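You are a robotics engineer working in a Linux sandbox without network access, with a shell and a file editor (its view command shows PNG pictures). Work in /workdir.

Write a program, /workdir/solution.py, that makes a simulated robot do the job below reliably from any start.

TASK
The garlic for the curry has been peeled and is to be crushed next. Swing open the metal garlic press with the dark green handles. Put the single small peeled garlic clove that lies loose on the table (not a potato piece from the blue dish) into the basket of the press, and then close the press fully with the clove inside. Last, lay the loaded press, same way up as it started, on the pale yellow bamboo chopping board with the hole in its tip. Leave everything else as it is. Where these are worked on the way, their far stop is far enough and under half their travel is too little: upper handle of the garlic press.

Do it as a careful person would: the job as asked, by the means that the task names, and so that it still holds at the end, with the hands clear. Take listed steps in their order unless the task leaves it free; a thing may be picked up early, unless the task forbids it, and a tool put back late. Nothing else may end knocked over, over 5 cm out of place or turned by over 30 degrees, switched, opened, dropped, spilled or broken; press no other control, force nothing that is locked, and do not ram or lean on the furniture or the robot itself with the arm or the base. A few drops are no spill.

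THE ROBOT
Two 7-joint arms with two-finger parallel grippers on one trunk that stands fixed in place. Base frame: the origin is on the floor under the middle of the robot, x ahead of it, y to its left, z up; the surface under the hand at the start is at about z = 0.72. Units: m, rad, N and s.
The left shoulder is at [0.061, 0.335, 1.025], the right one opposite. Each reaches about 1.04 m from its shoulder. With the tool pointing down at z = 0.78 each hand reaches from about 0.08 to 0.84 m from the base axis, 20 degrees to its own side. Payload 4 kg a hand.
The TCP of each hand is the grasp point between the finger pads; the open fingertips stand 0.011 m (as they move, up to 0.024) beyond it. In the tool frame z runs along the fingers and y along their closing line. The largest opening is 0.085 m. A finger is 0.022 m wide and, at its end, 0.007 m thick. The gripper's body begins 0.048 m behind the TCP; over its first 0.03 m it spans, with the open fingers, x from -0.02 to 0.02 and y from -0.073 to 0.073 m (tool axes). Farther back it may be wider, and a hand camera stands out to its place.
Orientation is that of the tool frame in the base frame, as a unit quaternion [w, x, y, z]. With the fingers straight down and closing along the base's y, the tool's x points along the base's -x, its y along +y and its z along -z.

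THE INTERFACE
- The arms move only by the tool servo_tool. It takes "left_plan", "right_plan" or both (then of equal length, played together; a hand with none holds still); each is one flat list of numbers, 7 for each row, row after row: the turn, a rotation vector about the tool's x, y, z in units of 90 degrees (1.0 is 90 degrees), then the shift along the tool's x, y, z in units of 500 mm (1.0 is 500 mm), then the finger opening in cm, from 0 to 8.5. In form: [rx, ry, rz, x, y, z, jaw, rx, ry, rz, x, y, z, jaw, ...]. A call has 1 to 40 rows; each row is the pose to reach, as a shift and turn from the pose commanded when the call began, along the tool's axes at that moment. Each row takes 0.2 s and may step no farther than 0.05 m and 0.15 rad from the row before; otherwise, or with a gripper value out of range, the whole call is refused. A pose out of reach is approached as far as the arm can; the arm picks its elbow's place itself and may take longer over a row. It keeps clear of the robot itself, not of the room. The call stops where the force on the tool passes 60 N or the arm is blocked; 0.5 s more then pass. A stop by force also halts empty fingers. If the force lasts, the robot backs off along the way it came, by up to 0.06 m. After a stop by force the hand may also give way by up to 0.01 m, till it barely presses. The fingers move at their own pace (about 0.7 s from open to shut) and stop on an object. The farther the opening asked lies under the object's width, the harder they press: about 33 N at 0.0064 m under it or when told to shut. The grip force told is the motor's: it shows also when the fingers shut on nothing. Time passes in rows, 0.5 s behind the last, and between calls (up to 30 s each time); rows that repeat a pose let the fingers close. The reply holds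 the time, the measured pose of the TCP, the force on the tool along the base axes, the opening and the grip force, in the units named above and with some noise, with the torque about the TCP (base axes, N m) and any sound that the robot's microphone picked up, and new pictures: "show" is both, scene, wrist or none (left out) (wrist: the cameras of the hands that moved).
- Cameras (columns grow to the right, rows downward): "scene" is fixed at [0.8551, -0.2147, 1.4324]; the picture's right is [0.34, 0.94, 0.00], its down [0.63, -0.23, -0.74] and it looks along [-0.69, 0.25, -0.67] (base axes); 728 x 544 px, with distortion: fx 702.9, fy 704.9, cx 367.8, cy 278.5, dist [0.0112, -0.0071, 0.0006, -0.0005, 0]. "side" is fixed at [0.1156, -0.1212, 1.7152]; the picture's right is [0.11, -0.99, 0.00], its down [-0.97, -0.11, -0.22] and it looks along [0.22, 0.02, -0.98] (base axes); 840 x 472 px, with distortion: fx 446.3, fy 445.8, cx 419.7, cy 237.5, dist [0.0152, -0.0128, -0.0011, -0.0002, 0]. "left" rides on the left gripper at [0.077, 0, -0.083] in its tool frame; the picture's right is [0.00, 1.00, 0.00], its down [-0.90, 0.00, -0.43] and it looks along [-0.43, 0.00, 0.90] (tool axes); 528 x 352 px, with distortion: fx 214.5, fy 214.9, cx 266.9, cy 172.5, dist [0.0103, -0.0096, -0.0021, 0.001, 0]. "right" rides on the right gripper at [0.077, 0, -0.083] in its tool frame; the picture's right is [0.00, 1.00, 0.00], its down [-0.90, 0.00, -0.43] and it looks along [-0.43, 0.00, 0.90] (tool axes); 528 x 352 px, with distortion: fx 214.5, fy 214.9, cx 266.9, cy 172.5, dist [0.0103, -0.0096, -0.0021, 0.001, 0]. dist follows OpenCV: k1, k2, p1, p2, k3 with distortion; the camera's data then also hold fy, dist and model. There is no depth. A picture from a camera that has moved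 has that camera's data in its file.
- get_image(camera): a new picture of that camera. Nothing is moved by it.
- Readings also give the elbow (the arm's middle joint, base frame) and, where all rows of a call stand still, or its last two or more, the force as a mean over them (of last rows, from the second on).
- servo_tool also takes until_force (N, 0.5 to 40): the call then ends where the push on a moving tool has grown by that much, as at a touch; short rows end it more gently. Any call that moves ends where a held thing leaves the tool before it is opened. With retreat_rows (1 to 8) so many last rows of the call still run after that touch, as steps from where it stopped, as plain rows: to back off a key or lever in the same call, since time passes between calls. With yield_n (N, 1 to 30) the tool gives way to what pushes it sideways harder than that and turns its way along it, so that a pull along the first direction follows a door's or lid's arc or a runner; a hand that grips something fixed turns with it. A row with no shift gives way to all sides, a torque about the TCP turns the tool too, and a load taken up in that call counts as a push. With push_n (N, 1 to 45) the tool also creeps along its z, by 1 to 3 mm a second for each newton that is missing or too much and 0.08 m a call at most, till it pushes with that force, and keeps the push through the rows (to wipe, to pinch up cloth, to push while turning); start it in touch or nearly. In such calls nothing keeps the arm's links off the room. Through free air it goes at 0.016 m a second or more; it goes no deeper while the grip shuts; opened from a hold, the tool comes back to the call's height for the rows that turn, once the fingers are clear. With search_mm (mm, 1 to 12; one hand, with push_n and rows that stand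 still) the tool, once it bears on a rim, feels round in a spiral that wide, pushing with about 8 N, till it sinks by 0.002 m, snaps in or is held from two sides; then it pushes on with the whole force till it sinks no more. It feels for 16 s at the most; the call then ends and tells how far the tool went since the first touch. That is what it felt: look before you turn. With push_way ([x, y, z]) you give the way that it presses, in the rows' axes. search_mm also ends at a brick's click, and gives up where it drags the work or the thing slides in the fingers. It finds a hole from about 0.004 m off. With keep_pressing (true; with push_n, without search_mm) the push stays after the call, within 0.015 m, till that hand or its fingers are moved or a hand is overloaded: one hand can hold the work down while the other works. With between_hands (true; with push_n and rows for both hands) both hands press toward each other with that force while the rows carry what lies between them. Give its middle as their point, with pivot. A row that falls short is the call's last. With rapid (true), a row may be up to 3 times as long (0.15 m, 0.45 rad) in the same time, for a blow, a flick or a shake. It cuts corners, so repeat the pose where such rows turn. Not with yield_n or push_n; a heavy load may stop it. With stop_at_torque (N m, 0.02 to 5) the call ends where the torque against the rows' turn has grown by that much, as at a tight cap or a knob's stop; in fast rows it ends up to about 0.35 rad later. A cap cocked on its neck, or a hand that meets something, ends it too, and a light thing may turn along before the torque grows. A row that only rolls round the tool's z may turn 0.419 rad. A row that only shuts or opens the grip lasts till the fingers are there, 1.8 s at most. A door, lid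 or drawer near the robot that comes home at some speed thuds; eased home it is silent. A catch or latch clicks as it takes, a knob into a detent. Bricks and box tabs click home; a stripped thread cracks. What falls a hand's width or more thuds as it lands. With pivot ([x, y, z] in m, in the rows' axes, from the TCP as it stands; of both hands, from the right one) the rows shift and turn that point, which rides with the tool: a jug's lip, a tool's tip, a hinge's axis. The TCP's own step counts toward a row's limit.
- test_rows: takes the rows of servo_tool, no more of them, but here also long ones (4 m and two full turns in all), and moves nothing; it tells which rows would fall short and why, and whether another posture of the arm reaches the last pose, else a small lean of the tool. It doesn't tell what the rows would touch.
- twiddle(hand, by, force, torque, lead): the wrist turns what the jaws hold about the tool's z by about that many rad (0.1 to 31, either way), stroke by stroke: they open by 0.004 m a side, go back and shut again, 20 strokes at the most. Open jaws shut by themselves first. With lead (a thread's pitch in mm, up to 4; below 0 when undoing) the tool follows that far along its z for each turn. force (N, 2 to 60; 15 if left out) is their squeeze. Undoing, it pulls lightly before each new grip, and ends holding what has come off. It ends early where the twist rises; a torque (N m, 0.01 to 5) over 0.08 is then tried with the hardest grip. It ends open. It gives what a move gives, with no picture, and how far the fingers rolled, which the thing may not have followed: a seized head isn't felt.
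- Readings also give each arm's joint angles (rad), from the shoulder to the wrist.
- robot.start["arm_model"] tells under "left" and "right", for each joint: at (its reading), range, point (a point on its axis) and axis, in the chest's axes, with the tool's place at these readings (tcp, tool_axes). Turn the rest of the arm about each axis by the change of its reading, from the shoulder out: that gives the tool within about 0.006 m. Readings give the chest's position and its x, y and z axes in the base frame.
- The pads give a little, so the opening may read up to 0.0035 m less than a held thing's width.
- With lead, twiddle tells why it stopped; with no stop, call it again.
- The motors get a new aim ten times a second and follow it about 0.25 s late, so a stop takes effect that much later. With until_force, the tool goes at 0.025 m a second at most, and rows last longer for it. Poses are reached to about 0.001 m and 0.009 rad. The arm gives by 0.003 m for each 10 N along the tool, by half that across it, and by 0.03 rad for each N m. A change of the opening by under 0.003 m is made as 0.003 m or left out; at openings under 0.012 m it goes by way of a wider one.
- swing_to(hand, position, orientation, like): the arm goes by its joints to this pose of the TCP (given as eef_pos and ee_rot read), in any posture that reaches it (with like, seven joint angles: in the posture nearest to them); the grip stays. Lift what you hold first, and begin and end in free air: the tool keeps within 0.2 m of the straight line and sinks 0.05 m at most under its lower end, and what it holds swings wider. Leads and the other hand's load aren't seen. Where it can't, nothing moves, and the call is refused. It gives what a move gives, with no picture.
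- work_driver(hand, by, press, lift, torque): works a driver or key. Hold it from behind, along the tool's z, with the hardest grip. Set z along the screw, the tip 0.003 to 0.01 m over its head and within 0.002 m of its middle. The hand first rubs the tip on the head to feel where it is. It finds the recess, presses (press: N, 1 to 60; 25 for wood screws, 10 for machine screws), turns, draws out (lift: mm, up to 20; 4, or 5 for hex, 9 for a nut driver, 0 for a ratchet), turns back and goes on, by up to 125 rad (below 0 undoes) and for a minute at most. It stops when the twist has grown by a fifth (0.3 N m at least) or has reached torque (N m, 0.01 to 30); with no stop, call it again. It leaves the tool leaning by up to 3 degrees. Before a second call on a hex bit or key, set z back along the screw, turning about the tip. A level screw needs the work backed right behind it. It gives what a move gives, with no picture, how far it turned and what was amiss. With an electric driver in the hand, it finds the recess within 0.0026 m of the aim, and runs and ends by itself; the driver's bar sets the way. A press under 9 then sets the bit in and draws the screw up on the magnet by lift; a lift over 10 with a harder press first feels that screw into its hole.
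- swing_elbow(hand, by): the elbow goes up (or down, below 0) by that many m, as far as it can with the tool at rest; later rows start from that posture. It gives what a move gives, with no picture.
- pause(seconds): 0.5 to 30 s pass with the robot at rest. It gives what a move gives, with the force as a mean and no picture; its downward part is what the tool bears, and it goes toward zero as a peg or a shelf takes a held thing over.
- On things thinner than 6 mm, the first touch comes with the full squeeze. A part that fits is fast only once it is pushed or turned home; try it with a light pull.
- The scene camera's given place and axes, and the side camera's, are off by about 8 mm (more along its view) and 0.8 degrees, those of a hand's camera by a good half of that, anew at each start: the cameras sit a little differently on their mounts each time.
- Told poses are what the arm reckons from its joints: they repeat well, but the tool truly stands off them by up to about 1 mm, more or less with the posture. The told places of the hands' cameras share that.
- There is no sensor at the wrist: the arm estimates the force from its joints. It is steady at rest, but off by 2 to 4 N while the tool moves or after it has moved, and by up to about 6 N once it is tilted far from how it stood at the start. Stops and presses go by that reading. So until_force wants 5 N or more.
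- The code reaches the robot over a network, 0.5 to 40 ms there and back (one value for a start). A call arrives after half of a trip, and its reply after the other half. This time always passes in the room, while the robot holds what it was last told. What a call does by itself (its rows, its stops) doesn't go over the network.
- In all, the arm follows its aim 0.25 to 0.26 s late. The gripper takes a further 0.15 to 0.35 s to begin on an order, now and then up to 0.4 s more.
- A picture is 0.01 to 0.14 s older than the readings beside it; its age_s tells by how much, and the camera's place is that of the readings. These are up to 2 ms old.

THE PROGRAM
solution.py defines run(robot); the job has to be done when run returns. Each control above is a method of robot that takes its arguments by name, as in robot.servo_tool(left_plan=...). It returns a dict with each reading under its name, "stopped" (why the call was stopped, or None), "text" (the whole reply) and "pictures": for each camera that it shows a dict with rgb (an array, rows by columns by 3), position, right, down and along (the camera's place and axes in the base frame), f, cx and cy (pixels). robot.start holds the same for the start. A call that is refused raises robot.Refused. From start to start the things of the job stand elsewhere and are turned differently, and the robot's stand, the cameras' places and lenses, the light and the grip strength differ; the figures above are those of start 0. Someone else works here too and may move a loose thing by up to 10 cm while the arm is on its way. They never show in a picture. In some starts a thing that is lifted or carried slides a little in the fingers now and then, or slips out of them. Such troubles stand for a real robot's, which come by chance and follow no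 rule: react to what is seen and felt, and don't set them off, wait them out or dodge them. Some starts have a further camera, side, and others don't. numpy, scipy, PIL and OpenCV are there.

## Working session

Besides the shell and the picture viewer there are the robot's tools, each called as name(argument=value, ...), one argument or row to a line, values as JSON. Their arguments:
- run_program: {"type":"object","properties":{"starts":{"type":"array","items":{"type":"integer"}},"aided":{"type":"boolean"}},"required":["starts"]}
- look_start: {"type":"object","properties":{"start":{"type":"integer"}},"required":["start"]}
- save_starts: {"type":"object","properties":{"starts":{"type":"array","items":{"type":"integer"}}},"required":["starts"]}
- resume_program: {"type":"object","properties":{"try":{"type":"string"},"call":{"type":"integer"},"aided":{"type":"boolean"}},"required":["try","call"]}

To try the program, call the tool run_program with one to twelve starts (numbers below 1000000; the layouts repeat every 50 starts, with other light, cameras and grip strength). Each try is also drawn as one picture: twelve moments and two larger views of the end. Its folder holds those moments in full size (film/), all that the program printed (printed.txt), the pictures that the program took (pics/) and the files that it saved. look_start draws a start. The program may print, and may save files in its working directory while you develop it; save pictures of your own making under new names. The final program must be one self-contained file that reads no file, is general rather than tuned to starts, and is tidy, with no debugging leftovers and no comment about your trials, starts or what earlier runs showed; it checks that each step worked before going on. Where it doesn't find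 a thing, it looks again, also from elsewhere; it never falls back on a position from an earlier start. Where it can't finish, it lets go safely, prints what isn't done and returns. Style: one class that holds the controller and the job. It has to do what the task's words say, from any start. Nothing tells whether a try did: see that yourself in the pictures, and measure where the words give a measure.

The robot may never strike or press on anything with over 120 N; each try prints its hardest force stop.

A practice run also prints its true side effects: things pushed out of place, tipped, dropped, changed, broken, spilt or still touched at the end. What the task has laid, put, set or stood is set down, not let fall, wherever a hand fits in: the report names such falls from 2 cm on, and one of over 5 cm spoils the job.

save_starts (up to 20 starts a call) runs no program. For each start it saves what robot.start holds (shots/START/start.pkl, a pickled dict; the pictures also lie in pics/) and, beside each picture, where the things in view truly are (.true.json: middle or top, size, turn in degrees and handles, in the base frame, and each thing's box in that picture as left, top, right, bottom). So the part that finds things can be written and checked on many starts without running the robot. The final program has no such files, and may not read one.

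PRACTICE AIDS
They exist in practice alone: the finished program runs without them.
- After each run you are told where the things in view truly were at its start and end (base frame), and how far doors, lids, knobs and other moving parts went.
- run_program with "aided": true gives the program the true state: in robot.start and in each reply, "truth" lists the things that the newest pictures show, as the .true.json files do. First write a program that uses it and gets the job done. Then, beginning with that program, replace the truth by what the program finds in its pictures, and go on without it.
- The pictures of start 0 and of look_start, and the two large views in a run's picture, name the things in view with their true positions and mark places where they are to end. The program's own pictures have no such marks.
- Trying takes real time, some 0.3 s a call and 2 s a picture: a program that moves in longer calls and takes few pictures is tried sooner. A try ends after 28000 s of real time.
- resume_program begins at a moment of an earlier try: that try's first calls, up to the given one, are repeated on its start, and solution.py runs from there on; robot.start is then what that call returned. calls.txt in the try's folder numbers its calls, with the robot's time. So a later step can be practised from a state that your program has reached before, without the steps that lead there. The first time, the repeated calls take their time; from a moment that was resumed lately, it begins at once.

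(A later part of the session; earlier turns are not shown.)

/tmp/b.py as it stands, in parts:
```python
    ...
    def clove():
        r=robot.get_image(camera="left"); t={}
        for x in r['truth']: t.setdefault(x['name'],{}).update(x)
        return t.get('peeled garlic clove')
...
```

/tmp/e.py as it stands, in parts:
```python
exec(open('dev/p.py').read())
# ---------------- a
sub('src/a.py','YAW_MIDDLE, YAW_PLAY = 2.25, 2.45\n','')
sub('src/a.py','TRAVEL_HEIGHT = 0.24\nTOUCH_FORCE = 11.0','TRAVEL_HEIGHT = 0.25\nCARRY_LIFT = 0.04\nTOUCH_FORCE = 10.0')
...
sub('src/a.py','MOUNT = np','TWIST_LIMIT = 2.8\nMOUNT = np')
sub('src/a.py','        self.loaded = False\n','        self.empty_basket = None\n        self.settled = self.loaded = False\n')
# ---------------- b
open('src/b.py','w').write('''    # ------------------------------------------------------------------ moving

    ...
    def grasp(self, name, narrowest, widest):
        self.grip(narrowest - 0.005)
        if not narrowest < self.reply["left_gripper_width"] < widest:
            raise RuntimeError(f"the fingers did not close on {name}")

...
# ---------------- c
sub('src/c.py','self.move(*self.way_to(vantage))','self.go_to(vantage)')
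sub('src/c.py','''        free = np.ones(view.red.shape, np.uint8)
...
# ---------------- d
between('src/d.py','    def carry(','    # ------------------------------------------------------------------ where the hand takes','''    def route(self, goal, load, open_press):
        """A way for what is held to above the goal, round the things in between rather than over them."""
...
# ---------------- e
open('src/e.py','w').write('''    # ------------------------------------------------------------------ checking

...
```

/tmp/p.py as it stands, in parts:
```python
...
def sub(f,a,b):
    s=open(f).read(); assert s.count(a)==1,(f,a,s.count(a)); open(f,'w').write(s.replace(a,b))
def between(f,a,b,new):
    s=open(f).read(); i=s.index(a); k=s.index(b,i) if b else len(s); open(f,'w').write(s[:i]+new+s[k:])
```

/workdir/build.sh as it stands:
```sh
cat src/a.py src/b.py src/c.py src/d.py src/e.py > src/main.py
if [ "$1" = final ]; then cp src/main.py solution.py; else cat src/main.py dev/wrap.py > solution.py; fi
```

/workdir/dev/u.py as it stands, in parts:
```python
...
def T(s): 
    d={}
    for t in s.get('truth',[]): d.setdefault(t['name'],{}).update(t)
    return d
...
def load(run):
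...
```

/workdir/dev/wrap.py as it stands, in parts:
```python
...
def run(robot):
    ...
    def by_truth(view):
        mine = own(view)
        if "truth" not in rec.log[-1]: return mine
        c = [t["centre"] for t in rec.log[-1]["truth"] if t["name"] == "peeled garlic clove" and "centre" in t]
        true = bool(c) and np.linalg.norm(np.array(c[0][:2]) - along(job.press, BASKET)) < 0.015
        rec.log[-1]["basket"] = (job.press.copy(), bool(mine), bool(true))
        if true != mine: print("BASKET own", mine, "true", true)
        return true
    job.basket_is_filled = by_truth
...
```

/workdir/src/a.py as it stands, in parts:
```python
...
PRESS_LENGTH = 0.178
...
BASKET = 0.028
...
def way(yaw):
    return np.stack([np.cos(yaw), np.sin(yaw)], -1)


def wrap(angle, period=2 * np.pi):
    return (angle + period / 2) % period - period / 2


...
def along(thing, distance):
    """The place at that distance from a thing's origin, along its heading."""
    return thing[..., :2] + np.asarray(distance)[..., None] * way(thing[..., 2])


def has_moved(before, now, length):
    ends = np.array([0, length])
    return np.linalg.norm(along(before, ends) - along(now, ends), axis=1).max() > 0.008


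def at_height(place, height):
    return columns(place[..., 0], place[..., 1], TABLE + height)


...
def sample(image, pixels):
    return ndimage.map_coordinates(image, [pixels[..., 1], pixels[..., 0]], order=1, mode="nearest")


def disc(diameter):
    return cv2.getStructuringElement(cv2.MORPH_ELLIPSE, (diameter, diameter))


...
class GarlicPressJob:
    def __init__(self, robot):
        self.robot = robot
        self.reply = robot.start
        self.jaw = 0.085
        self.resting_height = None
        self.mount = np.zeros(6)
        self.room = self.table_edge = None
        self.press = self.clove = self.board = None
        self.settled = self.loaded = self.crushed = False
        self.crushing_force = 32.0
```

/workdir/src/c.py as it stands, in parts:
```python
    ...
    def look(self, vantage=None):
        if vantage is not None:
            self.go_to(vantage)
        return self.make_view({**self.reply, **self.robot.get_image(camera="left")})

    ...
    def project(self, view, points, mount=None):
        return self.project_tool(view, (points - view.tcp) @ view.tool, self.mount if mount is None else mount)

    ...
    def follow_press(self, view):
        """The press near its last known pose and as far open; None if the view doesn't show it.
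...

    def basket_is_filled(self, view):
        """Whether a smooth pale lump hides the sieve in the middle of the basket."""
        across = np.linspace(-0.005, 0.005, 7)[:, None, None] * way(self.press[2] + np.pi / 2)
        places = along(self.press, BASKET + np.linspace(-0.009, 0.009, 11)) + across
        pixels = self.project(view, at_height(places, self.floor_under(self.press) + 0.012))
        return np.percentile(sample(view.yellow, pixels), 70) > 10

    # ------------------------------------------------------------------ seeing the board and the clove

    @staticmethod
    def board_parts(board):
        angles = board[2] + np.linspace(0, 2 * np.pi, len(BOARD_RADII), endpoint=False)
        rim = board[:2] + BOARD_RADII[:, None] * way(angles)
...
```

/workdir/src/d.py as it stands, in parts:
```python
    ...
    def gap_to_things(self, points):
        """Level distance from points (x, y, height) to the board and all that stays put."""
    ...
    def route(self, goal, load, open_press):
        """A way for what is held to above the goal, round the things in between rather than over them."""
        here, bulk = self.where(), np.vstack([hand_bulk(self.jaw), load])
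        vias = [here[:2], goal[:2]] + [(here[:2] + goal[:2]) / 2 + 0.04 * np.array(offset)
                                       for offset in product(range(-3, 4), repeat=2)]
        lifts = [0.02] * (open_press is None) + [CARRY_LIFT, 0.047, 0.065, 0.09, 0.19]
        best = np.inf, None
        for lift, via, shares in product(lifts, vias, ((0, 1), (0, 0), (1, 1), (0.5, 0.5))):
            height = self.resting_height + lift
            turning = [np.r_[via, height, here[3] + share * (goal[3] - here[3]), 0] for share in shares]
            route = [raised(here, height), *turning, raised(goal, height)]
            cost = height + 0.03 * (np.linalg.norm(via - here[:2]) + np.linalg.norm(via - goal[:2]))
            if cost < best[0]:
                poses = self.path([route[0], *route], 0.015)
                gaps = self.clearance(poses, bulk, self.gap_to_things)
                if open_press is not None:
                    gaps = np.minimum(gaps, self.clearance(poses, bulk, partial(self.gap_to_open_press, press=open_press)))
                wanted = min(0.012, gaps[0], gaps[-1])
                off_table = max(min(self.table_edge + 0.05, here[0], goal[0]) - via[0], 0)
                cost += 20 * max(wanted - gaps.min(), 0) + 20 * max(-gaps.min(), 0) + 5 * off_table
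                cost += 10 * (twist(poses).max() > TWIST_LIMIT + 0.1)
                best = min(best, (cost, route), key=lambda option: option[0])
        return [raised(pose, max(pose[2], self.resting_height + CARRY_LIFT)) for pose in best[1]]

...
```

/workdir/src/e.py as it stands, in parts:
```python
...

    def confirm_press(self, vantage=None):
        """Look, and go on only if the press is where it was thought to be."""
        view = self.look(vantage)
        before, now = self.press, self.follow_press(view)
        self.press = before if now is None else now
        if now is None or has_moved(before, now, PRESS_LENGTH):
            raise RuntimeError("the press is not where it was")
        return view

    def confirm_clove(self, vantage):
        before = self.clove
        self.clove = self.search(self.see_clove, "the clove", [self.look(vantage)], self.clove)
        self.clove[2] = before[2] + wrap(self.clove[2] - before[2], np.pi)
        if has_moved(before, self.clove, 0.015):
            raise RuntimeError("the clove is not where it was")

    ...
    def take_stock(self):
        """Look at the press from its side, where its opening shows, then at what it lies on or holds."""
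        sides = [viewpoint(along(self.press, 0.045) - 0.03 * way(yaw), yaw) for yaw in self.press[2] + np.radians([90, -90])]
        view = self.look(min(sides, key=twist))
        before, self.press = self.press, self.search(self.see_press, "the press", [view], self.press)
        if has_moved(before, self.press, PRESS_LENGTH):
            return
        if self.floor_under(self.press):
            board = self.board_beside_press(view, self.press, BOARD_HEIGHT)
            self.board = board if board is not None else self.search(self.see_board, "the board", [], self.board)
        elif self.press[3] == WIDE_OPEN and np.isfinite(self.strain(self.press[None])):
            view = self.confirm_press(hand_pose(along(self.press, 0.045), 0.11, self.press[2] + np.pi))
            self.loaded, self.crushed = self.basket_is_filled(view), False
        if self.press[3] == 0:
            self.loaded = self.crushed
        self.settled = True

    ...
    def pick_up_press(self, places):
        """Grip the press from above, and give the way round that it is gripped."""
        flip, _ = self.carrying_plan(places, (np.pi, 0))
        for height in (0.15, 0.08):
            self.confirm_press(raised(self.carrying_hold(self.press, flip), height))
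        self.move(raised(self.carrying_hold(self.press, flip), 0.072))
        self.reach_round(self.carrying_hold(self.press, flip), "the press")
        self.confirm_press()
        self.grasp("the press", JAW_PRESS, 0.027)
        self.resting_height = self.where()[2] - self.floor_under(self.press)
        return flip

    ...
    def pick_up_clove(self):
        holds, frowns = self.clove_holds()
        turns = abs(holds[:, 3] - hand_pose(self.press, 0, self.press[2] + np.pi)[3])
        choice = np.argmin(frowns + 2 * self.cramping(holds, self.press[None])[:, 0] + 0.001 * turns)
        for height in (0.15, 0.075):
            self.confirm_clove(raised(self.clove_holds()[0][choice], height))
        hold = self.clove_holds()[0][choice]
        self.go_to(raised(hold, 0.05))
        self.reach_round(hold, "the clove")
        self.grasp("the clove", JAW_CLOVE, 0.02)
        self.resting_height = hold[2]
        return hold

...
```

```bash
cd /workdir; cat > /tmp/e4.py <<'E'
exec(open('dev/p.py').read())
between('src/c.py','    def basket_is_filled','    # ------------------------------------------------------------------ seeing the board','''    def basket_is_filled(self, view):
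        """Whether a pale lump has come into the basket since it was last known to be empty."""
        across = np.arange(-11, 12)[:, None, None] * 0.001 * way(self.press[2] + np.pi / 2)
        pixels = self.project(view, at_height(along(self.press, BASKET + np.arange(-15, 16) * 0.001) + across, 0.012))
        green = sample(view.green, pixels)
        basket = ndimage.gaussian_filter(green + 2 * sample(view.yellow, pixels), 1.5) / np.median(green)
        if not self.clove_taken:
            self.empty_basket = basket
        change = basket - self.empty_basket
        return ndimage.minimum_filter(change - np.median(change), footprint=disc(5)).max() > 0.35

''')
sub('src/a.py','''        self.settled = self.loaded = self.crushed = False
''','''        self.empty_basket = None
        self.settled = self.clove_taken = self.loaded = self.crushed = False
''')
sub('src/a.py','''def has_moved(before, now, length):
    ends = np.array([0, length])
    return np.linalg.norm(along(before, ends) - along(now, ends), axis=1).max() > 0.008
''','''def has_moved(before, now, length, tolerance=0.008):
    ends = np.array([0, length])
    return np.linalg.norm(along(before, ends) - along(now, ends), axis=1).max() > tolerance
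''')
between('src/e.py','    def confirm_press','    def confirm_clove','''    def confirm_press(self, vantage=None, tolerance=0.025):
        """Look, and go on only if the press is about where it was thought to be."""
        view = self.look(vantage)
        before, now = self.press, self.follow_press(view)
        self.press = before if now is None else now
        if now is None or has_moved(before, now, PRESS_LENGTH, tolerance):
            raise RuntimeError("the press is not where it was")
        return view

''')
sub('src/e.py','''        self.clove[2] = before[2] + wrap(self.clove[2] - before[2], np.pi)
        if has_moved(before, self.clove, 0.015):''','''        self.clove[2] = before[2] + wrap(self.clove[2] - before[2], np.pi)
        self.clove_taken = False
        if has_moved(before, self.clove, 0.015):''')
sub('src/e.py','''        if has_moved(before, self.press, PRESS_LENGTH):
            return''','''        if has_moved(before, self.press, PRESS_LENGTH, 0.025):
            return''')
sub('src/e.py','''        if self.press[3] == 0:
            self.loaded = self.crushed
''','''        if self.press[3] == 0 and not self.crushed:
            self.loaded = self.clove_taken = False
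''')
sub('src/e.py','''        self.confirm_press()
        self.grasp("the press"''','''        self.confirm_press(tolerance=0.008)
        self.grasp("the press"''')
sub('src/e.py','''        self.confirm_press()
        self.grasp("the upper handle"''','''        self.confirm_press(tolerance=0.008)
        self.grasp("the upper handle"''')
sub('src/e.py','''        self.resting_height = hold[2]
''','''        self.resting_height, self.clove_taken = hold[2], True
''')
sub('src/d.py','''                cost += 10 * (twist''','''                cost += 0.003 * np.sum(self.gap_to_things(poses[:, :3] * [1, 1, 0]) < 0.02)
                cost += 10 * (twist''')
E
python3 /tmp/e4.py; bash build.sh; grep -n "def take_stock" -A22 src/e.py; cat > /tmp/q4.py <<'E'
exec(open('dev/u.py').read())
# distances of outside moves
for run in sorted(glob.glob('runs/0[23][0-9]_start*')):
    try: D=pickle.load(open(run+'/log.pkl','rb')); L=D['log']
    except Exception: continue
    last={}
    for n,s in enumerate(L):
        if s.get('call') not in('get_image','start'):
            if s['left_gripper_force']>3: 
                for k in ('garlic press','peeled garlic clove'): last.pop(k,None)
            continue
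        for k,t in T(s).items():
            c=t.get('centre') or t.get('top')
            if c is None or k.startswith(('upper','basket','block','piece','onion skin','onion end','carrot')): continue
            if k=='bamboo chopping board' and 'centre' not in t: continue
            if k in last and 0.015<np.linalg.norm(np.array(c)-last[k][0])<1 and s['left_gripper_force']<3: print(run,n,s.get('where'),k,round(np.linalg.norm(np.array(c)-last[k][0]),3),last[k][1],t.get('yaw'))
            last[k]=np.array(c),t.get('yaw')
E
python3 /tmp/q4.py
```

```text
24:    def take_stock(self):
25-        """Look at the press from its side, where its opening shows, then at what it lies on or holds."""
26-        sides = [viewpoint(along(self.press, 0.045) - 0.03 * way(yaw), yaw) for yaw in self.press[2] + np.radians([90, -90])]
27-        view = self.look(min(sides, key=twist))
28-        before, self.press = self.press, self.search(self.see_press, "the press", [view], self.press)
29-        if has_moved(before, self.press, PRESS_LENGTH, 0.025):
30-            return
31-        if self.floor_under(self.press):
32-            board = self.board_beside_press(view, self.press, BOARD_HEIGHT)
33-            self.board = board if board is not None else self.search(self.see_board, "the board", [], self.board)
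34-        elif self.press[3] == WIDE_OPEN and np.isfinite(self.strain(self.press[None])):
35-            view = self.confirm_press(hand_pose(along(self.press, 0.045), 0.11, self.press[2] + np.pi))
36-            self.loaded, self.crushed = self.basket_is_filled(view), False
37-        if self.press[3] == 0 and not self.crushed:
38-            self.loaded = self.clove_taken = False
39-        self.settled = True
40-
41-    def lies_on_board(self):
42-        off_middle = np.linalg.norm(along(self.press, PRESS_LENGTH / 2) - self.board[:2])
43-        return off_middle < 0.025
44-
45-    # ------------------------------------------------------------------ the steps
46-
runs/024_start0 25 open_press garlic press 0.059 163.0 159.0
runs/024_start2 15 open_press garlic press 0.055 -96.0 -93.0
runs/028_start0 45 open_press garlic press 0.054 -105.0 -105.0
runs/028_start2 78 take_stock peeled garlic clove 0.06 77.0 60.0
runs/031_start11 87 take_stock peeled garlic clove 0.04 75.0 144.0
runs/031_start8 21 open_press garlic press 0.064 162.0 158.0
runs/031_start8 27 take_stock garlic press 0.027 158.0 158.0
runs/033_start12 21 open_press garlic press 0.074 168.0 168.0
```

```bash
cd /workdir; sed -i 's/^        return true$/        return mine/' dev/wrap.py; bash build.sh; grep -n "return mine" solution.py
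```

```text
1124:        if "truth" not in rec.log[-1]: return mine
1129:        return mine
```

run_program(
  starts=[36,3,4,5,6,7,9,10,13,14],
  aided=true,
)

```text
start 36: the program ran to its end; ended at 276 s after 164 calls; force stops 0; side effects: none; picture: runs/034_start36/film.png
truly, at the start (base frame, m): upper handle of the garlic press middle [0.448, -0.007, 0.752], turned to -0.0 degrees (shut 0.0, open 125.0); peeled garlic clove middle [0.343, -0.113, 0.725], turned 15.0 degrees; basket of the garlic press top [0.382, -0.024, 0.726], turned 15.0 degrees; garlic press middle [0.438, -0.009, 0.738], turned 15.0 degrees; bamboo chopping board top [0.529, 0.189, 0.73], turned 90.0 degrees; bamboo chopping board middle [0.519, 0.199, 0.725], turned 116.0 degrees; peeled onion middle [0.36, 0.206, 0.749], turned 130.0 degrees; carrot peeling middle [0.597, 0.061, 0.743], turned 91.0 degrees; carrot peeling middle [0.59, 0.052, 0.746], turned 94.0 degrees; onion skin middle [0.58, 0.012, 0.751], turned 86.0 degrees; onion skin middle [0.596, 0.032, 0.744], turned 90.0 degrees; outer onion layer middle [0.627, 0.043, 0.751], turned 90.0 degrees; onion skin middle [0.645, 0.046, 0.737], turned 90.0 degrees; block of curry roux middle [0.411, -0.171, 0.733], turned 90.0 degrees; block of curry roux middle [0.378, -0.171, 0.733], turned 90.0 degrees; block of curry roux middle [0.411, -0.209, 0.733], turned 90.0 degrees
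truly, at the end (base frame, m): upper handle of the garlic press middle [0.525, 0.186, 0.763], turned to -0.0 degrees (shut 0.0, open 125.0); peeled garlic clove middle [-12.5, 79.202, -99.995], turned 74.0 degrees; basket of the garlic press top [0.495, 0.247, 0.736], turned -64.0 degrees; garlic press middle [0.521, 0.195, 0.749], turned -64.0 degrees; bamboo chopping board top [0.529, 0.189, 0.73], turned 90.0 degrees; bamboo chopping board middle [0.519, 0.199, 0.725], turned 116.0 degrees; rice cooker lid middle [0.475, -0.56, 0.901], turned to -0.0 degrees (shut 0.0, open 92.0); peeled onion middle [0.36, 0.206, 0.749], turned 130.0 degrees; carrot peeling middle [0.597, 0.061, 0.743], turned 91.0 degrees; carrot peeling middle [0.59, 0.052, 0.746], turned 94.0 degrees; onion skin middle [0.596, 0.032, 0.744], turned 90.0 degrees; curry plate middle [0.755, 0.285, 0.742], turned 90.0 degrees; onion skin middle [0.58, 0.012, 0.751], turned 86.0 degrees; outer onion layer middle [0.627, 0.043, 0.751], turned 90.0 degrees; onion skin middle [0.645, 0.046, 0.737], turned 90.0 degrees; folded paper box middle [0.614, 0.0, 0.74], turned 79.0 degrees
truly, parts that move: upper handle of the garlic press turns from 0 (shut) to 125 (open) degrees: -0 at the start, -0 to 125 on the way, -0 at the end; rice cooker lid turns from 0 (shut) to 92 (open) degrees: -0 at the start, -0 to -0 on the way, -0 at the end; rice cooker OFF key slides from 0 (shut) to 2 (open) mm: -0 at the start, -0 to -0 on the way, -0 at the end; rice cooker COOK key slides from 0 (shut) to 2 (open) mm: -0 at the start, -0 to -0 on the way, -0 at the end; rice cooker WARM key slides from 0 (shut) to 2 (open) mm: -0 at the start, -0 to -0 on the way, -0 at the end
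While laying the press on the board: the press is not where it was.
The loaded press lies shut on the board.
calls 165 t 276.3 cpu 7

start 3: the program ran to its end; ended at 254 s after 148 calls; force stops 0; side effects: none; picture: runs/034_start3/film.png
truly, at the start (base frame, m): upper handle of the garlic press middle [0.456, 0.034, 0.752], turned to -0.0 degrees (shut 0.0, open 125.0); peeled garlic clove middle [0.365, -0.062, 0.725], turned 33.0 degrees; basket of the garlic press top [0.524, 0.04, 0.726], turned -175.0 degrees; garlic press middle [0.466, 0.035, 0.738], turned -175.0 degrees; bamboo chopping board top [0.579, 0.239, 0.73], turned 90.0 degrees; peeled onion middle [0.41, 0.256, 0.749], turned 130.0 degrees; block of curry roux middle [0.461, -0.121, 0.733], turned 90.0 degrees; block of curry roux middle [0.428, -0.121, 0.733], turned 90.0 degrees; block of curry roux middle [0.461, -0.159, 0.733], turned 90.0 degrees; block of curry roux middle [0.428, -0.159, 0.733], turned 90.0 degrees; roux tray middle [0.445, -0.14, 0.73], turned 90.0 degrees; bamboo chopping board middle [0.569, 0.249, 0.725], turned 116.0 degrees; small black dish middle [0.57, -0.135, 0.73], turned 90.0 degrees; piece of carrot middle [0.463, -0.246, 0.738], turned 109.0 degrees; piece of carrot middle [0.499, -0.254, 0.737], turned -25.0 degrees; piece of carrot middle [0.443, -0.278, 0.736], turned 90.0 degrees
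truly, at the end (base frame, m): upper handle of the garlic press middle [0.575, 0.237, 0.763], turned to -0.0 degrees (shut 0.0, open 125.0); peeled garlic clove middle [-12.45, 79.252, -99.995], turned 71.0 degrees; basket of the garlic press top [0.545, 0.298, 0.736], turned -64.0 degrees; garlic press middle [0.57, 0.246, 0.749], turned -64.0 degrees; bamboo chopping board top [0.579, 0.239, 0.73], turned 90.0 degrees; bamboo chopping board middle [0.569, 0.249, 0.725], turned 116.0 degrees; peeled onion middle [0.41, 0.256, 0.749], turned 130.0 degrees; rice cooker lid middle [0.525, -0.51, 0.901], turned to -0.0 degrees (shut 0.0, open 92.0); carrot peeling middle [0.647, 0.111, 0.743], turned 91.0 degrees; carrot peeling middle [0.64, 0.102, 0.746], turned 94.0 degrees; onion skin middle [0.646, 0.082, 0.744], turned 90.0 degrees; curry plate middle [0.805, 0.335, 0.742], turned 90.0 degrees; onion skin middle [0.63, 0.062, 0.751], turned 86.0 degrees; outer onion layer middle [0.677, 0.093, 0.751], turned 90.0 degrees; onion skin middle [0.695, 0.096, 0.737], turned 90.0 degrees; folded paper box middle [0.664, 0.05, 0.74], turned 79.0 degrees
truly, parts that move: upper handle of the garlic press turns from 0 (shut) to 125 (open) degrees: -0 at the start, -0 to 125 on the way, -0 at the end; rice cooker lid turns from 0 (shut) to 92 (open) degrees: -0 at the start, -0 to -0 on the way, -0 at the end; rice cooker OFF key slides from 0 (shut) to 2 (open) mm: -0 at the start, -0 to -0 on the way, -0 at the end; rice cooker COOK key slides from 0 (shut) to 2 (open) mm: -0 at the start, -0 to -0 on the way, -0 at the end
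The loaded press lies shut on the board.
calls 149 t 253.9 cpu 6

start 4: the program ran to its end; ended at 239 s after 142 calls; force stops 0; side effects: none; picture: runs/034_start4/film.png
truly, at the start (base frame, m): upper handle of the garlic press middle [0.393, -0.024, 0.752], turned to -0.0 degrees (shut 0.0, open 125.0); peeled garlic clove middle [0.309, -0.086, 0.725], turned -116.0 degrees; basket of the garlic press top [0.46, -0.011, 0.726], turned -169.0 degrees; garlic press middle [0.403, -0.022, 0.738], turned -169.0 degrees; bamboo chopping board top [0.529, 0.189, 0.73], turned 90.0 degrees; small black dish middle [0.52, -0.185, 0.73], turned 90.0 degrees; dial middle [0.69, -0.185, 0.768], turned to 0.0 degrees (shut 0.0, open 355.0); block of curry roux middle [0.411, -0.171, 0.733], turned 90.0 degrees; block of curry roux middle [0.411, -0.209, 0.733], turned 90.0 degrees; block of curry roux middle [0.378, -0.171, 0.733], turned 90.0 degrees; roux tray middle [0.395, -0.19, 0.73], turned 90.0 degrees; piece of potato middle [0.583, -0.295, 0.735], turned -87.0 degrees; onion skin middle [0.58, 0.012, 0.751], turned 86.0 degrees; block of curry roux middle [0.378, -0.209, 0.733], turned 90.0 degrees; onion end middle [0.579, -0.04, 0.726], turned 110.0 degrees; bamboo chopping board middle [0.519, 0.199, 0.725], turned 116.0 degrees
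truly, at the end (base frame, m): upper handle of the garlic press middle [0.526, 0.186, 0.763], turned to -0.0 degrees (shut 0.0, open 125.0); peeled garlic clove middle [-12.5, 79.199, -99.994], turned -111.0 degrees; basket of the garlic press top [0.496, 0.247, 0.736], turned -64.0 degrees; garlic press middle [0.521, 0.195, 0.749], turned -64.0 degrees; bamboo chopping board top [0.529, 0.189, 0.73], turned 90.0 degrees; bamboo chopping board middle [0.519, 0.199, 0.725], turned 116.0 degrees; rice cooker lid middle [0.475, -0.56, 0.901], turned to -0.0 degrees (shut 0.0, open 92.0); peeled onion middle [0.36, 0.206, 0.749], turned 130.0 degrees; carrot peeling middle [0.597, 0.061, 0.743], turned 91.0 degrees; carrot peeling middle [0.59, 0.052, 0.746], turned 94.0 degrees; onion skin middle [0.596, 0.032, 0.744], turned 90.0 degrees; curry plate middle [0.755, 0.285, 0.742], turned 90.0 degrees; onion skin middle [0.58, 0.012, 0.751], turned 86.0 degrees; outer onion layer middle [0.627, 0.043, 0.751], turned 90.0 degrees; onion skin middle [0.645, 0.046, 0.737], turned 90.0 degrees; folded paper box middle [0.614, 0.0, 0.74], turned 79.0 degrees
truly, parts that move: upper handle of the garlic press turns from 0 (shut) to 125 (open) degrees: -0 at the start, -0 to 125 on the way, -0 at the end; dial turns from 0 (shut) to 355 (open) degrees: 0 at the start, 0 to 0 on the way, 0 at the end; rice cooker lid turns from 0 (shut) to 92 (open) degrees: -0 at the start, -0 to -0 on the way, -0 at the end; rice cooker OFF key slides from 0 (shut) to 2 (open) mm: -0 at the start, -0 to -0 on the way, -0 at the end; rice cooker COOK key slides from 0 (shut) to 2 (open) mm: -0 at the start, -0 to -0 on the way, -0 at the end; rice cooker WARM key slides from 0 (shut) to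 2 (open) mm: -0 at the start, -0 to -0 on the way, -0 at the end
The loaded press lies shut on the board.
calls 143 t 238.6 cpu 6

start 5: the program ran to its end; ended at 243 s after 147 calls; force stops 0; side effects: none; picture: runs/034_start5/film.png
truly, at the start (base frame, m): upper handle of the garlic press middle [0.443, 0.025, 0.752], turned to -0.0 degrees (shut 0.0, open 125.0); peeled garlic clove middle [0.296, -0.04, 0.725], turned -51.0 degrees; basket of the garlic press top [0.375, 0.015, 0.726], turned 8.0 degrees; garlic press middle [0.432, 0.023, 0.738], turned 8.0 degrees; bamboo chopping board top [0.528, 0.239, 0.73], turned 90.0 degrees; peeled onion middle [0.36, 0.256, 0.749], turned 130.0 degrees; bamboo chopping board middle [0.518, 0.249, 0.725], turned 116.0 degrees; block of curry roux middle [0.412, -0.159, 0.733], turned 90.0 degrees; block of curry roux middle [0.412, -0.121, 0.733], turned 90.0 degrees; block of curry roux middle [0.379, -0.159, 0.733], turned 90.0 degrees; piece of carrot middle [0.413, -0.245, 0.738], turned 109.0 degrees; block of curry roux middle [0.379, -0.121, 0.733], turned 90.0 degrees; roux tray middle [0.395, -0.14, 0.73], turned 90.0 degrees; piece of carrot middle [0.449, -0.254, 0.737], turned -25.0 degrees; white dish middle [0.425, -0.275, 0.74], turned 90.0 degrees; small black dish middle [0.52, -0.135, 0.73], turned 90.0 degrees
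truly, at the end (base frame, m): upper handle of the garlic press middle [0.525, 0.237, 0.763], turned to -0.0 degrees (shut 0.0, open 125.0); peeled garlic clove middle [-12.531, 79.245, -99.994], turned -108.0 degrees; basket of the garlic press top [0.494, 0.298, 0.736], turned -64.0 degrees; garlic press middle [0.52, 0.246, 0.749], turned -64.0 degrees; bamboo chopping board top [0.528, 0.239, 0.73], turned 90.0 degrees; bamboo chopping board middle [0.518, 0.249, 0.725], turned 116.0 degrees; rice cooker lid middle [0.475, -0.51, 0.901], turned to -0.0 degrees (shut 0.0, open 92.0); peeled onion middle [0.36, 0.256, 0.749], turned 130.0 degrees; carrot peeling middle [0.597, 0.111, 0.743], turned 91.0 degrees; carrot peeling middle [0.59, 0.102, 0.746], turned 94.0 degrees; onion skin middle [0.596, 0.082, 0.744], turned 90.0 degrees; curry plate middle [0.755, 0.335, 0.742], turned 90.0 degrees; onion skin middle [0.58, 0.063, 0.751], turned 86.0 degrees; outer onion layer middle [0.627, 0.093, 0.751], turned 90.0 degrees; onion skin middle [0.645, 0.097, 0.737], turned 90.0 degrees; folded paper box middle [0.614, 0.05, 0.74], turned 79.0 degrees
truly, parts that move: upper handle of the garlic press turns from 0 (shut) to 125 (open) degrees: -0 at the start, -0 to 125 on the way, -0 at the end; rice cooker lid turns from 0 (shut) to 92 (open) degrees: -0 at the start, -0 to -0 on the way, -0 at the end; rice cooker OFF key slides from 0 (shut) to 2 (open) mm: -0 at the start, -0 to -0 on the way, -0 at the end; rice cooker COOK key slides from 0 (shut) to 2 (open) mm: -0 at the start, -0 to -0 on the way, -0 at the end
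The loaded press lies shut on the board.
calls 148 t 243.1 cpu 7

start 6: the program ran to its end; ended at 237 s after 142 calls; force stops 0; side effects: none; picture: runs/034_start6/film.png
truly, at the start (base frame, m): upper handle of the garlic press middle [0.401, -0.035, 0.752], turned to -0.0 degrees (shut 0.0, open 125.0); peeled garlic clove middle [0.327, 0.118, 0.725], turned -149.0 degrees; basket of the garlic press top [0.463, -0.064, 0.726], turned 155.0 degrees; garlic press middle [0.41, -0.04, 0.738], turned 155.0 degrees; bamboo chopping board top [0.528, 0.189, 0.73], turned 90.0 degrees; peeled onion middle [0.36, 0.206, 0.749], turned 130.0 degrees; bamboo chopping board middle [0.518, 0.199, 0.725], turned 116.0 degrees; block of curry roux middle [0.412, -0.171, 0.733], turned 90.0 degrees; block of curry roux middle [0.379, -0.171, 0.733], turned 90.0 degrees; block of curry roux middle [0.412, -0.209, 0.733], turned 90.0 degrees; block of curry roux middle [0.379, -0.209, 0.733], turned 90.0 degrees; roux tray middle [0.395, -0.19, 0.73], turned 90.0 degrees; small black dish middle [0.52, -0.185, 0.73], turned 90.0 degrees; carrot peeling middle [0.597, 0.061, 0.743], turned 91.0 degrees; carrot peeling middle [0.59, 0.052, 0.746], turned 94.0 degrees; piece of carrot middle [0.413, -0.295, 0.738], turned 109.0 degrees
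truly, at the end (base frame, m): upper handle of the garlic press middle [0.526, 0.186, 0.763], turned to -0.0 degrees (shut 0.0, open 125.0); peeled garlic clove middle [-12.531, 79.194, -99.994], turned -106.0 degrees; basket of the garlic press top [0.495, 0.247, 0.736], turned -64.0 degrees; garlic press middle [0.521, 0.195, 0.749], turned -64.0 degrees; bamboo chopping board top [0.528, 0.189, 0.73], turned 90.0 degrees; bamboo chopping board middle [0.518, 0.199, 0.725], turned 116.0 degrees; rice cooker lid middle [0.475, -0.56, 0.901], turned to -0.0 degrees (shut 0.0, open 92.0); peeled onion middle [0.36, 0.206, 0.749], turned 130.0 degrees; carrot peeling middle [0.597, 0.061, 0.743], turned 91.0 degrees; carrot peeling middle [0.59, 0.052, 0.746], turned 94.0 degrees; onion skin middle [0.596, 0.032, 0.744], turned 90.0 degrees; onion skin middle [0.58, 0.013, 0.751], turned 86.0 degrees; curry plate middle [0.755, 0.285, 0.742], turned 90.0 degrees; outer onion layer middle [0.627, 0.043, 0.751], turned 90.0 degrees; onion skin middle [0.645, 0.047, 0.737], turned 90.0 degrees; folded paper box middle [0.614, 0.0, 0.74], turned 79.0 degrees
truly, parts that move: upper handle of the garlic press turns from 0 (shut) to 125 (open) degrees: -0 at the start, -0 to 125 on the way, -0 at the end; rice cooker lid turns from 0 (shut) to 92 (open) degrees: -0 at the start, -0 to -0 on the way, -0 at the end; rice cooker OFF key slides from 0 (shut) to 2 (open) mm: -0 at the start, -0 to -0 on the way, -0 at the end; rice cooker COOK key slides from 0 (shut) to 2 (open) mm: -0 at the start, -0 to -0 on the way, -0 at the end; rice cooker WARM key slides from 0 (shut) to 2 (open) mm: -0 at the start, -0 to -0 on the way, -0 at the end; rice cooker MENU key slides from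 0 (shut) to 2 (open) mm: -0 at the start, -0 to -0 on the way, -0 at the end
The loaded press lies shut on the board.
calls 143 t 237.1 cpu 6

start 7: the program ran to its end; ended at 264 s after 153 calls; force stops 0; side effects: none; picture: runs/034_start7/film.png
truly, at the start (base frame, m): upper handle of the garlic press middle [0.368, -0.035, 0.752], turned to -0.0 degrees (shut 0.0, open 125.0); peeled garlic clove middle [0.471, 0.022, 0.725], turned 9.0 degrees; basket of the garlic press top [0.33, -0.091, 0.726], turned 56.0 degrees; garlic press middle [0.363, -0.043, 0.738], turned 56.0 degrees; bamboo chopping board top [0.528, 0.189, 0.73], turned 90.0 degrees; small black dish middle [0.52, -0.185, 0.73], turned 90.0 degrees; block of curry roux middle [0.412, -0.209, 0.733], turned 90.0 degrees; block of curry roux middle [0.412, -0.171, 0.733], turned 90.0 degrees; piece of carrot middle [0.449, -0.304, 0.737], turned -25.0 degrees; piece of carrot middle [0.413, -0.295, 0.738], turned 109.0 degrees; piece of potato middle [0.583, -0.295, 0.735], turned -87.0 degrees; dial middle [0.69, -0.185, 0.768], turned to 0.0 degrees (shut 0.0, open 355.0); block of curry roux middle [0.379, -0.209, 0.733], turned 90.0 degrees; roux tray middle [0.395, -0.19, 0.73], turned 90.0 degrees; block of curry roux middle [0.379, -0.171, 0.733], turned 90.0 degrees; piece of carrot middle [0.453, -0.341, 0.738], turned 112.0 degrees
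truly, at the end (base frame, m): upper handle of the garlic press middle [0.526, 0.186, 0.763], turned to -0.0 degrees (shut 0.0, open 125.0); peeled garlic clove middle [-12.53, 79.196, -100.006], turned 64.0 degrees; basket of the garlic press top [0.495, 0.247, 0.737], turned -64.0 degrees; garlic press middle [0.521, 0.195, 0.749], turned -64.0 degrees; bamboo chopping board top [0.528, 0.189, 0.73], turned 90.0 degrees; bamboo chopping board middle [0.518, 0.199, 0.725], turned 116.0 degrees; rice cooker lid middle [0.475, -0.56, 0.901], turned to -0.0 degrees (shut 0.0, open 92.0); peeled onion middle [0.36, 0.206, 0.749], turned 130.0 degrees; carrot peeling middle [0.597, 0.061, 0.743], turned 91.0 degrees; carrot peeling middle [0.59, 0.052, 0.746], turned 94.0 degrees; onion skin middle [0.596, 0.032, 0.744], turned 90.0 degrees; onion skin middle [0.58, 0.013, 0.751], turned 86.0 degrees; curry plate middle [0.755, 0.285, 0.742], turned 90.0 degrees; outer onion layer middle [0.627, 0.043, 0.751], turned 90.0 degrees; onion skin middle [0.645, 0.047, 0.737], turned 90.0 degrees; folded paper box middle [0.614, 0.0, 0.74], turned 79.0 degrees
truly, parts that move: upper handle of the garlic press turns from 0 (shut) to 125 (open) degrees: -0 at the start, -0 to 125 on the way, -0 at the end; dial turns from 0 (shut) to 355 (open) degrees: 0 at the start, 0 to 0 on the way, 0 at the end; rice cooker lid turns from 0 (shut) to 92 (open) degrees: -0 at the start, -0 to -0 on the way, -0 at the end; rice cooker OFF key slides from 0 (shut) to 2 (open) mm: -0 at the start, -0 to -0 on the way, -0 at the end; rice cooker COOK key slides from 0 (shut) to 2 (open) mm: -0 at the start, -0 to -0 on the way, -0 at the end; rice cooker WARM key slides from 0 (shut) to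 2 (open) mm: -0 at the start, -0 to -0 on the way, -0 at the end
The loaded press lies shut on the board.
calls 154 t 263.7 cpu 6

start 9: the program ran to its end; ended at 284 s after 171 calls; force stops 0; side effects: none; picture: runs/034_start9/film.png
truly, at the start (base frame, m): upper handle of the garlic press middle [0.417, -0.086, 0.752], turned to -0.0 degrees (shut 0.0, open 125.0); peeled garlic clove middle [0.38, -0.144, 0.725], turned 174.0 degrees; basket of the garlic press top [0.485, -0.077, 0.726], turned -173.0 degrees; garlic press middle [0.428, -0.084, 0.738], turned -173.0 degrees; bamboo chopping board top [0.578, 0.139, 0.73], turned 90.0 degrees; peeled onion middle [0.41, 0.157, 0.749], turned 130.0 degrees; piece of carrot middle [0.463, -0.345, 0.738], turned 109.0 degrees; block of curry roux middle [0.462, -0.259, 0.733], turned 90.0 degrees; block of curry roux middle [0.429, -0.259, 0.733], turned 90.0 degrees; piece of carrot middle [0.499, -0.354, 0.737], turned -25.0 degrees; piece of carrot middle [0.443, -0.378, 0.736], turned 90.0 degrees; block of curry roux middle [0.462, -0.221, 0.733], turned 90.0 degrees; white dish middle [0.475, -0.375, 0.74], turned 90.0 degrees; block of curry roux middle [0.429, -0.221, 0.733], turned 90.0 degrees; roux tray middle [0.445, -0.24, 0.73], turned 90.0 degrees; piece of carrot middle [0.503, -0.391, 0.738], turned 112.0 degrees
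truly, at the end (base frame, m): upper handle of the garlic press middle [0.575, 0.136, 0.763], turned to -0.0 degrees (shut 0.0, open 125.0); peeled garlic clove middle [-12.481, 79.145, -99.994], turned -126.0 degrees; basket of the garlic press top [0.544, 0.197, 0.737], turned -64.0 degrees; garlic press middle [0.57, 0.145, 0.749], turned -64.0 degrees; bamboo chopping board top [0.578, 0.139, 0.73], turned 90.0 degrees; bamboo chopping board middle [0.569, 0.149, 0.725], turned 116.0 degrees; peeled onion middle [0.41, 0.157, 0.749], turned 130.0 degrees; carrot peeling middle [0.647, 0.011, 0.743], turned 91.0 degrees; carrot peeling middle [0.64, 0.002, 0.746], turned 94.0 degrees; rice cooker lid middle [0.525, -0.61, 0.901], turned to -0.0 degrees (shut 0.0, open 92.0); onion skin middle [0.646, -0.018, 0.744], turned 90.0 degrees; onion skin middle [0.63, -0.037, 0.751], turned 86.0 degrees; curry plate middle [0.805, 0.235, 0.742], turned 90.0 degrees; outer onion layer middle [0.677, -0.007, 0.751], turned 90.0 degrees; onion skin middle [0.695, -0.003, 0.737], turned 90.0 degrees; folded paper box middle [0.664, -0.05, 0.74], turned 79.0 degrees
truly, parts that move: upper handle of the garlic press turns from 0 (shut) to 125 (open) degrees: -0 at the start, -0 to 125 on the way, -0 at the end; rice cooker lid turns from 0 (shut) to 92 (open) degrees: -0 at the start, -0 to -0 on the way, -0 at the end
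While checking the press: the press is not where it was.
The loaded press lies shut on the board.
calls 172 t 283.8 cpu 8

start 10: the program ran to its end; ended at 263 s after 162 calls; force stops 0; side effects: none; picture: runs/034_start10/film.png
truly, at the start (base frame, m): upper handle of the garlic press middle [0.394, -0.134, 0.752], turned to -0.0 degrees (shut 0.0, open 125.0); peeled garlic clove middle [0.303, 0.019, 0.725], turned -130.0 degrees; basket of the garlic press top [0.326, -0.126, 0.726], turned -7.0 degrees; garlic press middle [0.384, -0.133, 0.738], turned -7.0 degrees; bamboo chopping board top [0.478, 0.139, 0.73], turned 90.0 degrees; rice cooker lid middle [0.425, -0.61, 0.901], turned to -0.0 degrees (shut 0.0, open 92.0); onion skin middle [0.53, -0.037, 0.751], turned 86.0 degrees; carrot peeling middle [0.54, 0.002, 0.746], turned 94.0 degrees; carrot peeling middle [0.547, 0.011, 0.743], turned 91.0 degrees; outer onion layer middle [0.577, -0.007, 0.751], turned 90.0 degrees; bamboo chopping board middle [0.469, 0.149, 0.725], turned 116.0 degrees; rice cooker COOK key middle [0.584, -0.539, 0.86], slid to -0.0 (shut 0.0, open 0.002); onion skin middle [0.546, -0.018, 0.744], turned 90.0 degrees; peeled onion middle [0.31, 0.156, 0.749], turned 130.0 degrees; rice cooker OFF key middle [0.584, -0.564, 0.86], slid to -0.0 (shut 0.0, open 0.002); onion skin middle [0.595, -0.004, 0.737], turned 90.0 degrees
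truly, at the end (base frame, m): upper handle of the garlic press middle [0.474, 0.138, 0.763], turned to -0.0 degrees (shut 0.0, open 125.0); peeled garlic clove middle [-12.581, 79.145, -99.994], turned -126.0 degrees; basket of the garlic press top [0.443, 0.199, 0.736], turned -63.0 degrees; garlic press middle [0.47, 0.147, 0.749], turned -63.0 degrees; bamboo chopping board top [0.478, 0.139, 0.73], turned 90.0 degrees; bamboo chopping board middle [0.469, 0.149, 0.725], turned 116.0 degrees; rice cooker lid middle [0.425, -0.61, 0.901], turned to -0.0 degrees (shut 0.0, open 92.0); peeled onion middle [0.31, 0.156, 0.749], turned 130.0 degrees; carrot peeling middle [0.547, 0.011, 0.743], turned 91.0 degrees; carrot peeling middle [0.54, 0.002, 0.746], turned 94.0 degrees; onion skin middle [0.546, -0.018, 0.744], turned 90.0 degrees; curry plate middle [0.705, 0.235, 0.742], turned 90.0 degrees; onion skin middle [0.53, -0.037, 0.751], turned 86.0 degrees; outer onion layer middle [0.577, -0.007, 0.751], turned 90.0 degrees; onion skin middle [0.595, -0.004, 0.737], turned 90.0 degrees; folded paper box middle [0.564, -0.05, 0.74], turned 79.0 degrees
truly, parts that move: upper handle of the garlic press turns from 0 (shut) to 125 (open) degrees: -0 at the start, -0 to 125 on the way, -0 at the end; rice cooker lid turns from 0 (shut) to 92 (open) degrees: -0 at the start, -0 to -0 on the way, -0 at the end; rice cooker COOK key slides from 0 (shut) to 2 (open) mm: -0 at the start, -0 to -0 on the way, -0 at the end; rice cooker OFF key slides from 0 (shut) to 2 (open) mm: -0 at the start, -0 to -0 on the way, -0 at the end; rice cooker WARM key slides from 0 (shut) to 2 (open) mm: -0 at the start, -0 to -0 on the way, -0 at the end
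While laying the press on the board: the arm stopped (stopped in row 6 (left hand): the held thing left the tool; the commanded pose is now the measured one).
The loaded press lies shut on the board.
calls 163 t 262.7 cpu 8

start 13: the program ran to its end; ended at 242 s after 144 calls; force stops 0; side effects: none; picture: runs/034_start13/film.png
truly, at the start (base frame, m): upper handle of the garlic press middle [0.29, -0.041, 0.752], turned to -0.0 degrees (shut 0.0, open 125.0); peeled garlic clove middle [0.25, -0.143, 0.725], turned 75.0 degrees; basket of the garlic press top [0.358, -0.051, 0.726], turned 172.0 degrees; garlic press middle [0.301, -0.043, 0.738], turned 172.0 degrees; bamboo chopping board top [0.478, 0.189, 0.73], turned 90.0 degrees; piece of potato middle [0.533, -0.295, 0.735], turned -87.0 degrees; dial middle [0.64, -0.185, 0.768], turned to 0.0 degrees (shut 0.0, open 355.0); small black dish middle [0.47, -0.185, 0.73], turned 90.0 degrees; blue dish middle [0.545, -0.325, 0.743], turned 90.0 degrees; piece of carrot middle [0.399, -0.304, 0.737], turned -25.0 degrees; piece of potato middle [0.516, -0.337, 0.734], turned -41.0 degrees; piece of potato middle [0.575, -0.311, 0.737], turned 41.0 degrees; rice cooker COOK key middle [0.584, -0.489, 0.86], slid to -0.0 (shut 0.0, open 0.002); piece of carrot middle [0.403, -0.341, 0.738], turned 112.0 degrees; piece of carrot middle [0.363, -0.295, 0.738], turned 109.0 degrees; block of curry roux middle [0.362, -0.209, 0.733], turned 90.0 degrees
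truly, at the end (base frame, m): upper handle of the garlic press middle [0.474, 0.187, 0.763], turned to -0.0 degrees (shut 0.0, open 125.0); peeled garlic clove middle [-12.58, 79.197, -99.995], turned 70.0 degrees; basket of the garlic press top [0.444, 0.248, 0.736], turned -64.0 degrees; garlic press middle [0.47, 0.196, 0.749], turned -64.0 degrees; bamboo chopping board top [0.478, 0.189, 0.73], turned 90.0 degrees; rice cooker lid middle [0.425, -0.56, 0.901], turned to -0.0 degrees (shut 0.0, open 92.0); bamboo chopping board middle [0.468, 0.199, 0.725], turned 116.0 degrees; peeled onion middle [0.31, 0.206, 0.749], turned 130.0 degrees; carrot peeling middle [0.547, 0.061, 0.743], turned 91.0 degrees; carrot peeling middle [0.54, 0.052, 0.746], turned 94.0 degrees; onion skin middle [0.546, 0.032, 0.744], turned 90.0 degrees; curry plate middle [0.705, 0.285, 0.742], turned 90.0 degrees; onion skin middle [0.53, 0.013, 0.751], turned 86.0 degrees; outer onion layer middle [0.577, 0.043, 0.751], turned 90.0 degrees; onion skin middle [0.595, 0.046, 0.737], turned 90.0 degrees; folded paper box middle [0.564, 0.0, 0.74], turned 79.0 degrees
truly, parts that move: upper handle of the garlic press turns from 0 (shut) to 125 (open) degrees: -0 at the start, -0 to 125 on the way, -0 at the end; dial turns from 0 (shut) to 355 (open) degrees: 0 at the start, 0 to 0 on the way, 0 at the end; rice cooker COOK key slides from 0 (shut) to 2 (open) mm: -0 at the start, -0 to -0 on the way, -0 at the end; rice cooker lid turns from 0 (shut) to 92 (open) degrees: -0 at the start, -0 to -0 on the way, -0 at the end; rice cooker OFF key slides from 0 (shut) to 2 (open) mm: -0 at the start, -0 to -0 on the way, -0 at the end; rice cooker WARM key slides from 0 (shut) to 2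 (open) mm: -0 at the start, -0 to -0 on the way, -0 at the end; rice cooker MENU key slides from 0 (shut) to 2 (open) mm: -0 at the start, -0 to -0 on the way, -0 at the end
The loaded press lies shut on the board.
calls 145 t 241.8 cpu 6

start 14: the program ran to its end; ended at 287 s after 169 calls; force stops 0; side effects: none; picture: runs/034_start14/film.png
truly, at the start (base frame, m): upper handle of the garlic press middle [0.304, -0.012, 0.752], turned to -0.0 degrees (shut 0.0, open 125.0); peeled garlic clove middle [0.415, -0.04, 0.725], turned 68.0 degrees; basket of the garlic press top [0.285, 0.053, 0.726], turned -74.0 degrees; garlic press middle [0.301, -0.003, 0.738], turned -74.0 degrees; bamboo chopping board top [0.528, 0.189, 0.73], turned 90.0 degrees; block of curry roux middle [0.412, -0.171, 0.733], turned 90.0 degrees; block of curry roux middle [0.379, -0.171, 0.733], turned 90.0 degrees; block of curry roux middle [0.412, -0.209, 0.733], turned 90.0 degrees; roux tray middle [0.395, -0.19, 0.73], turned 90.0 degrees; block of curry roux middle [0.379, -0.209, 0.733], turned 90.0 degrees; small black dish middle [0.52, -0.185, 0.73], turned 90.0 degrees; peeled onion middle [0.36, 0.206, 0.749], turned 130.0 degrees; onion skin middle [0.58, 0.013, 0.751], turned 86.0 degrees; bamboo chopping board middle [0.518, 0.199, 0.725], turned 116.0 degrees; onion end middle [0.579, -0.04, 0.726], turned 110.0 degrees; piece of carrot middle [0.413, -0.295, 0.738], turned 109.0 degrees
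truly, at the end (base frame, m): upper handle of the garlic press middle [0.525, 0.187, 0.763], turned to -0.0 degrees (shut 0.0, open 125.0); peeled garlic clove middle [-12.53, 79.197, -99.995], turned 76.0 degrees; basket of the garlic press top [0.496, 0.248, 0.736], turned -64.0 degrees; garlic press middle [0.521, 0.196, 0.749], turned -64.0 degrees; bamboo chopping board top [0.528, 0.189, 0.73], turned 90.0 degrees; bamboo chopping board middle [0.518, 0.199, 0.725], turned 116.0 degrees; rice cooker lid middle [0.475, -0.56, 0.901], turned to -0.0 degrees (shut 0.0, open 92.0); peeled onion middle [0.359, 0.208, 0.749], turned 131.0 degrees; carrot peeling middle [0.597, 0.061, 0.743], turned 91.0 degrees; carrot peeling middle [0.59, 0.052, 0.746], turned 94.0 degrees; onion skin middle [0.596, 0.032, 0.744], turned 90.0 degrees; curry plate middle [0.755, 0.285, 0.742], turned 90.0 degrees; onion skin middle [0.58, 0.013, 0.751], turned 86.0 degrees; outer onion layer middle [0.627, 0.043, 0.751], turned 90.0 degrees; onion skin middle [0.645, 0.047, 0.737], turned 90.0 degrees; folded paper box middle [0.614, 0.0, 0.74], turned 79.0 degrees
truly, parts that move: upper handle of the garlic press turns from 0 (shut) to 125 (open) degrees: -0 at the start, -0 to 125 on the way, -0 at the end; rice cooker lid turns from 0 (shut) to 92 (open) degrees: -0 at the start, -0 to -0 on the way, -0 at the end; rice cooker OFF key slides from 0 (shut) to 2 (open) mm: -0 at the start, -0 to -0 on the way, -0 at the end; rice cooker COOK key slides from 0 (shut) to 2 (open) mm: -0 at the start, -0 to -0 on the way, -0 at the end
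While opening the press: the press is not where it was.
The loaded press lies shut on the board.
calls 170 t 287.1 cpu 7
```

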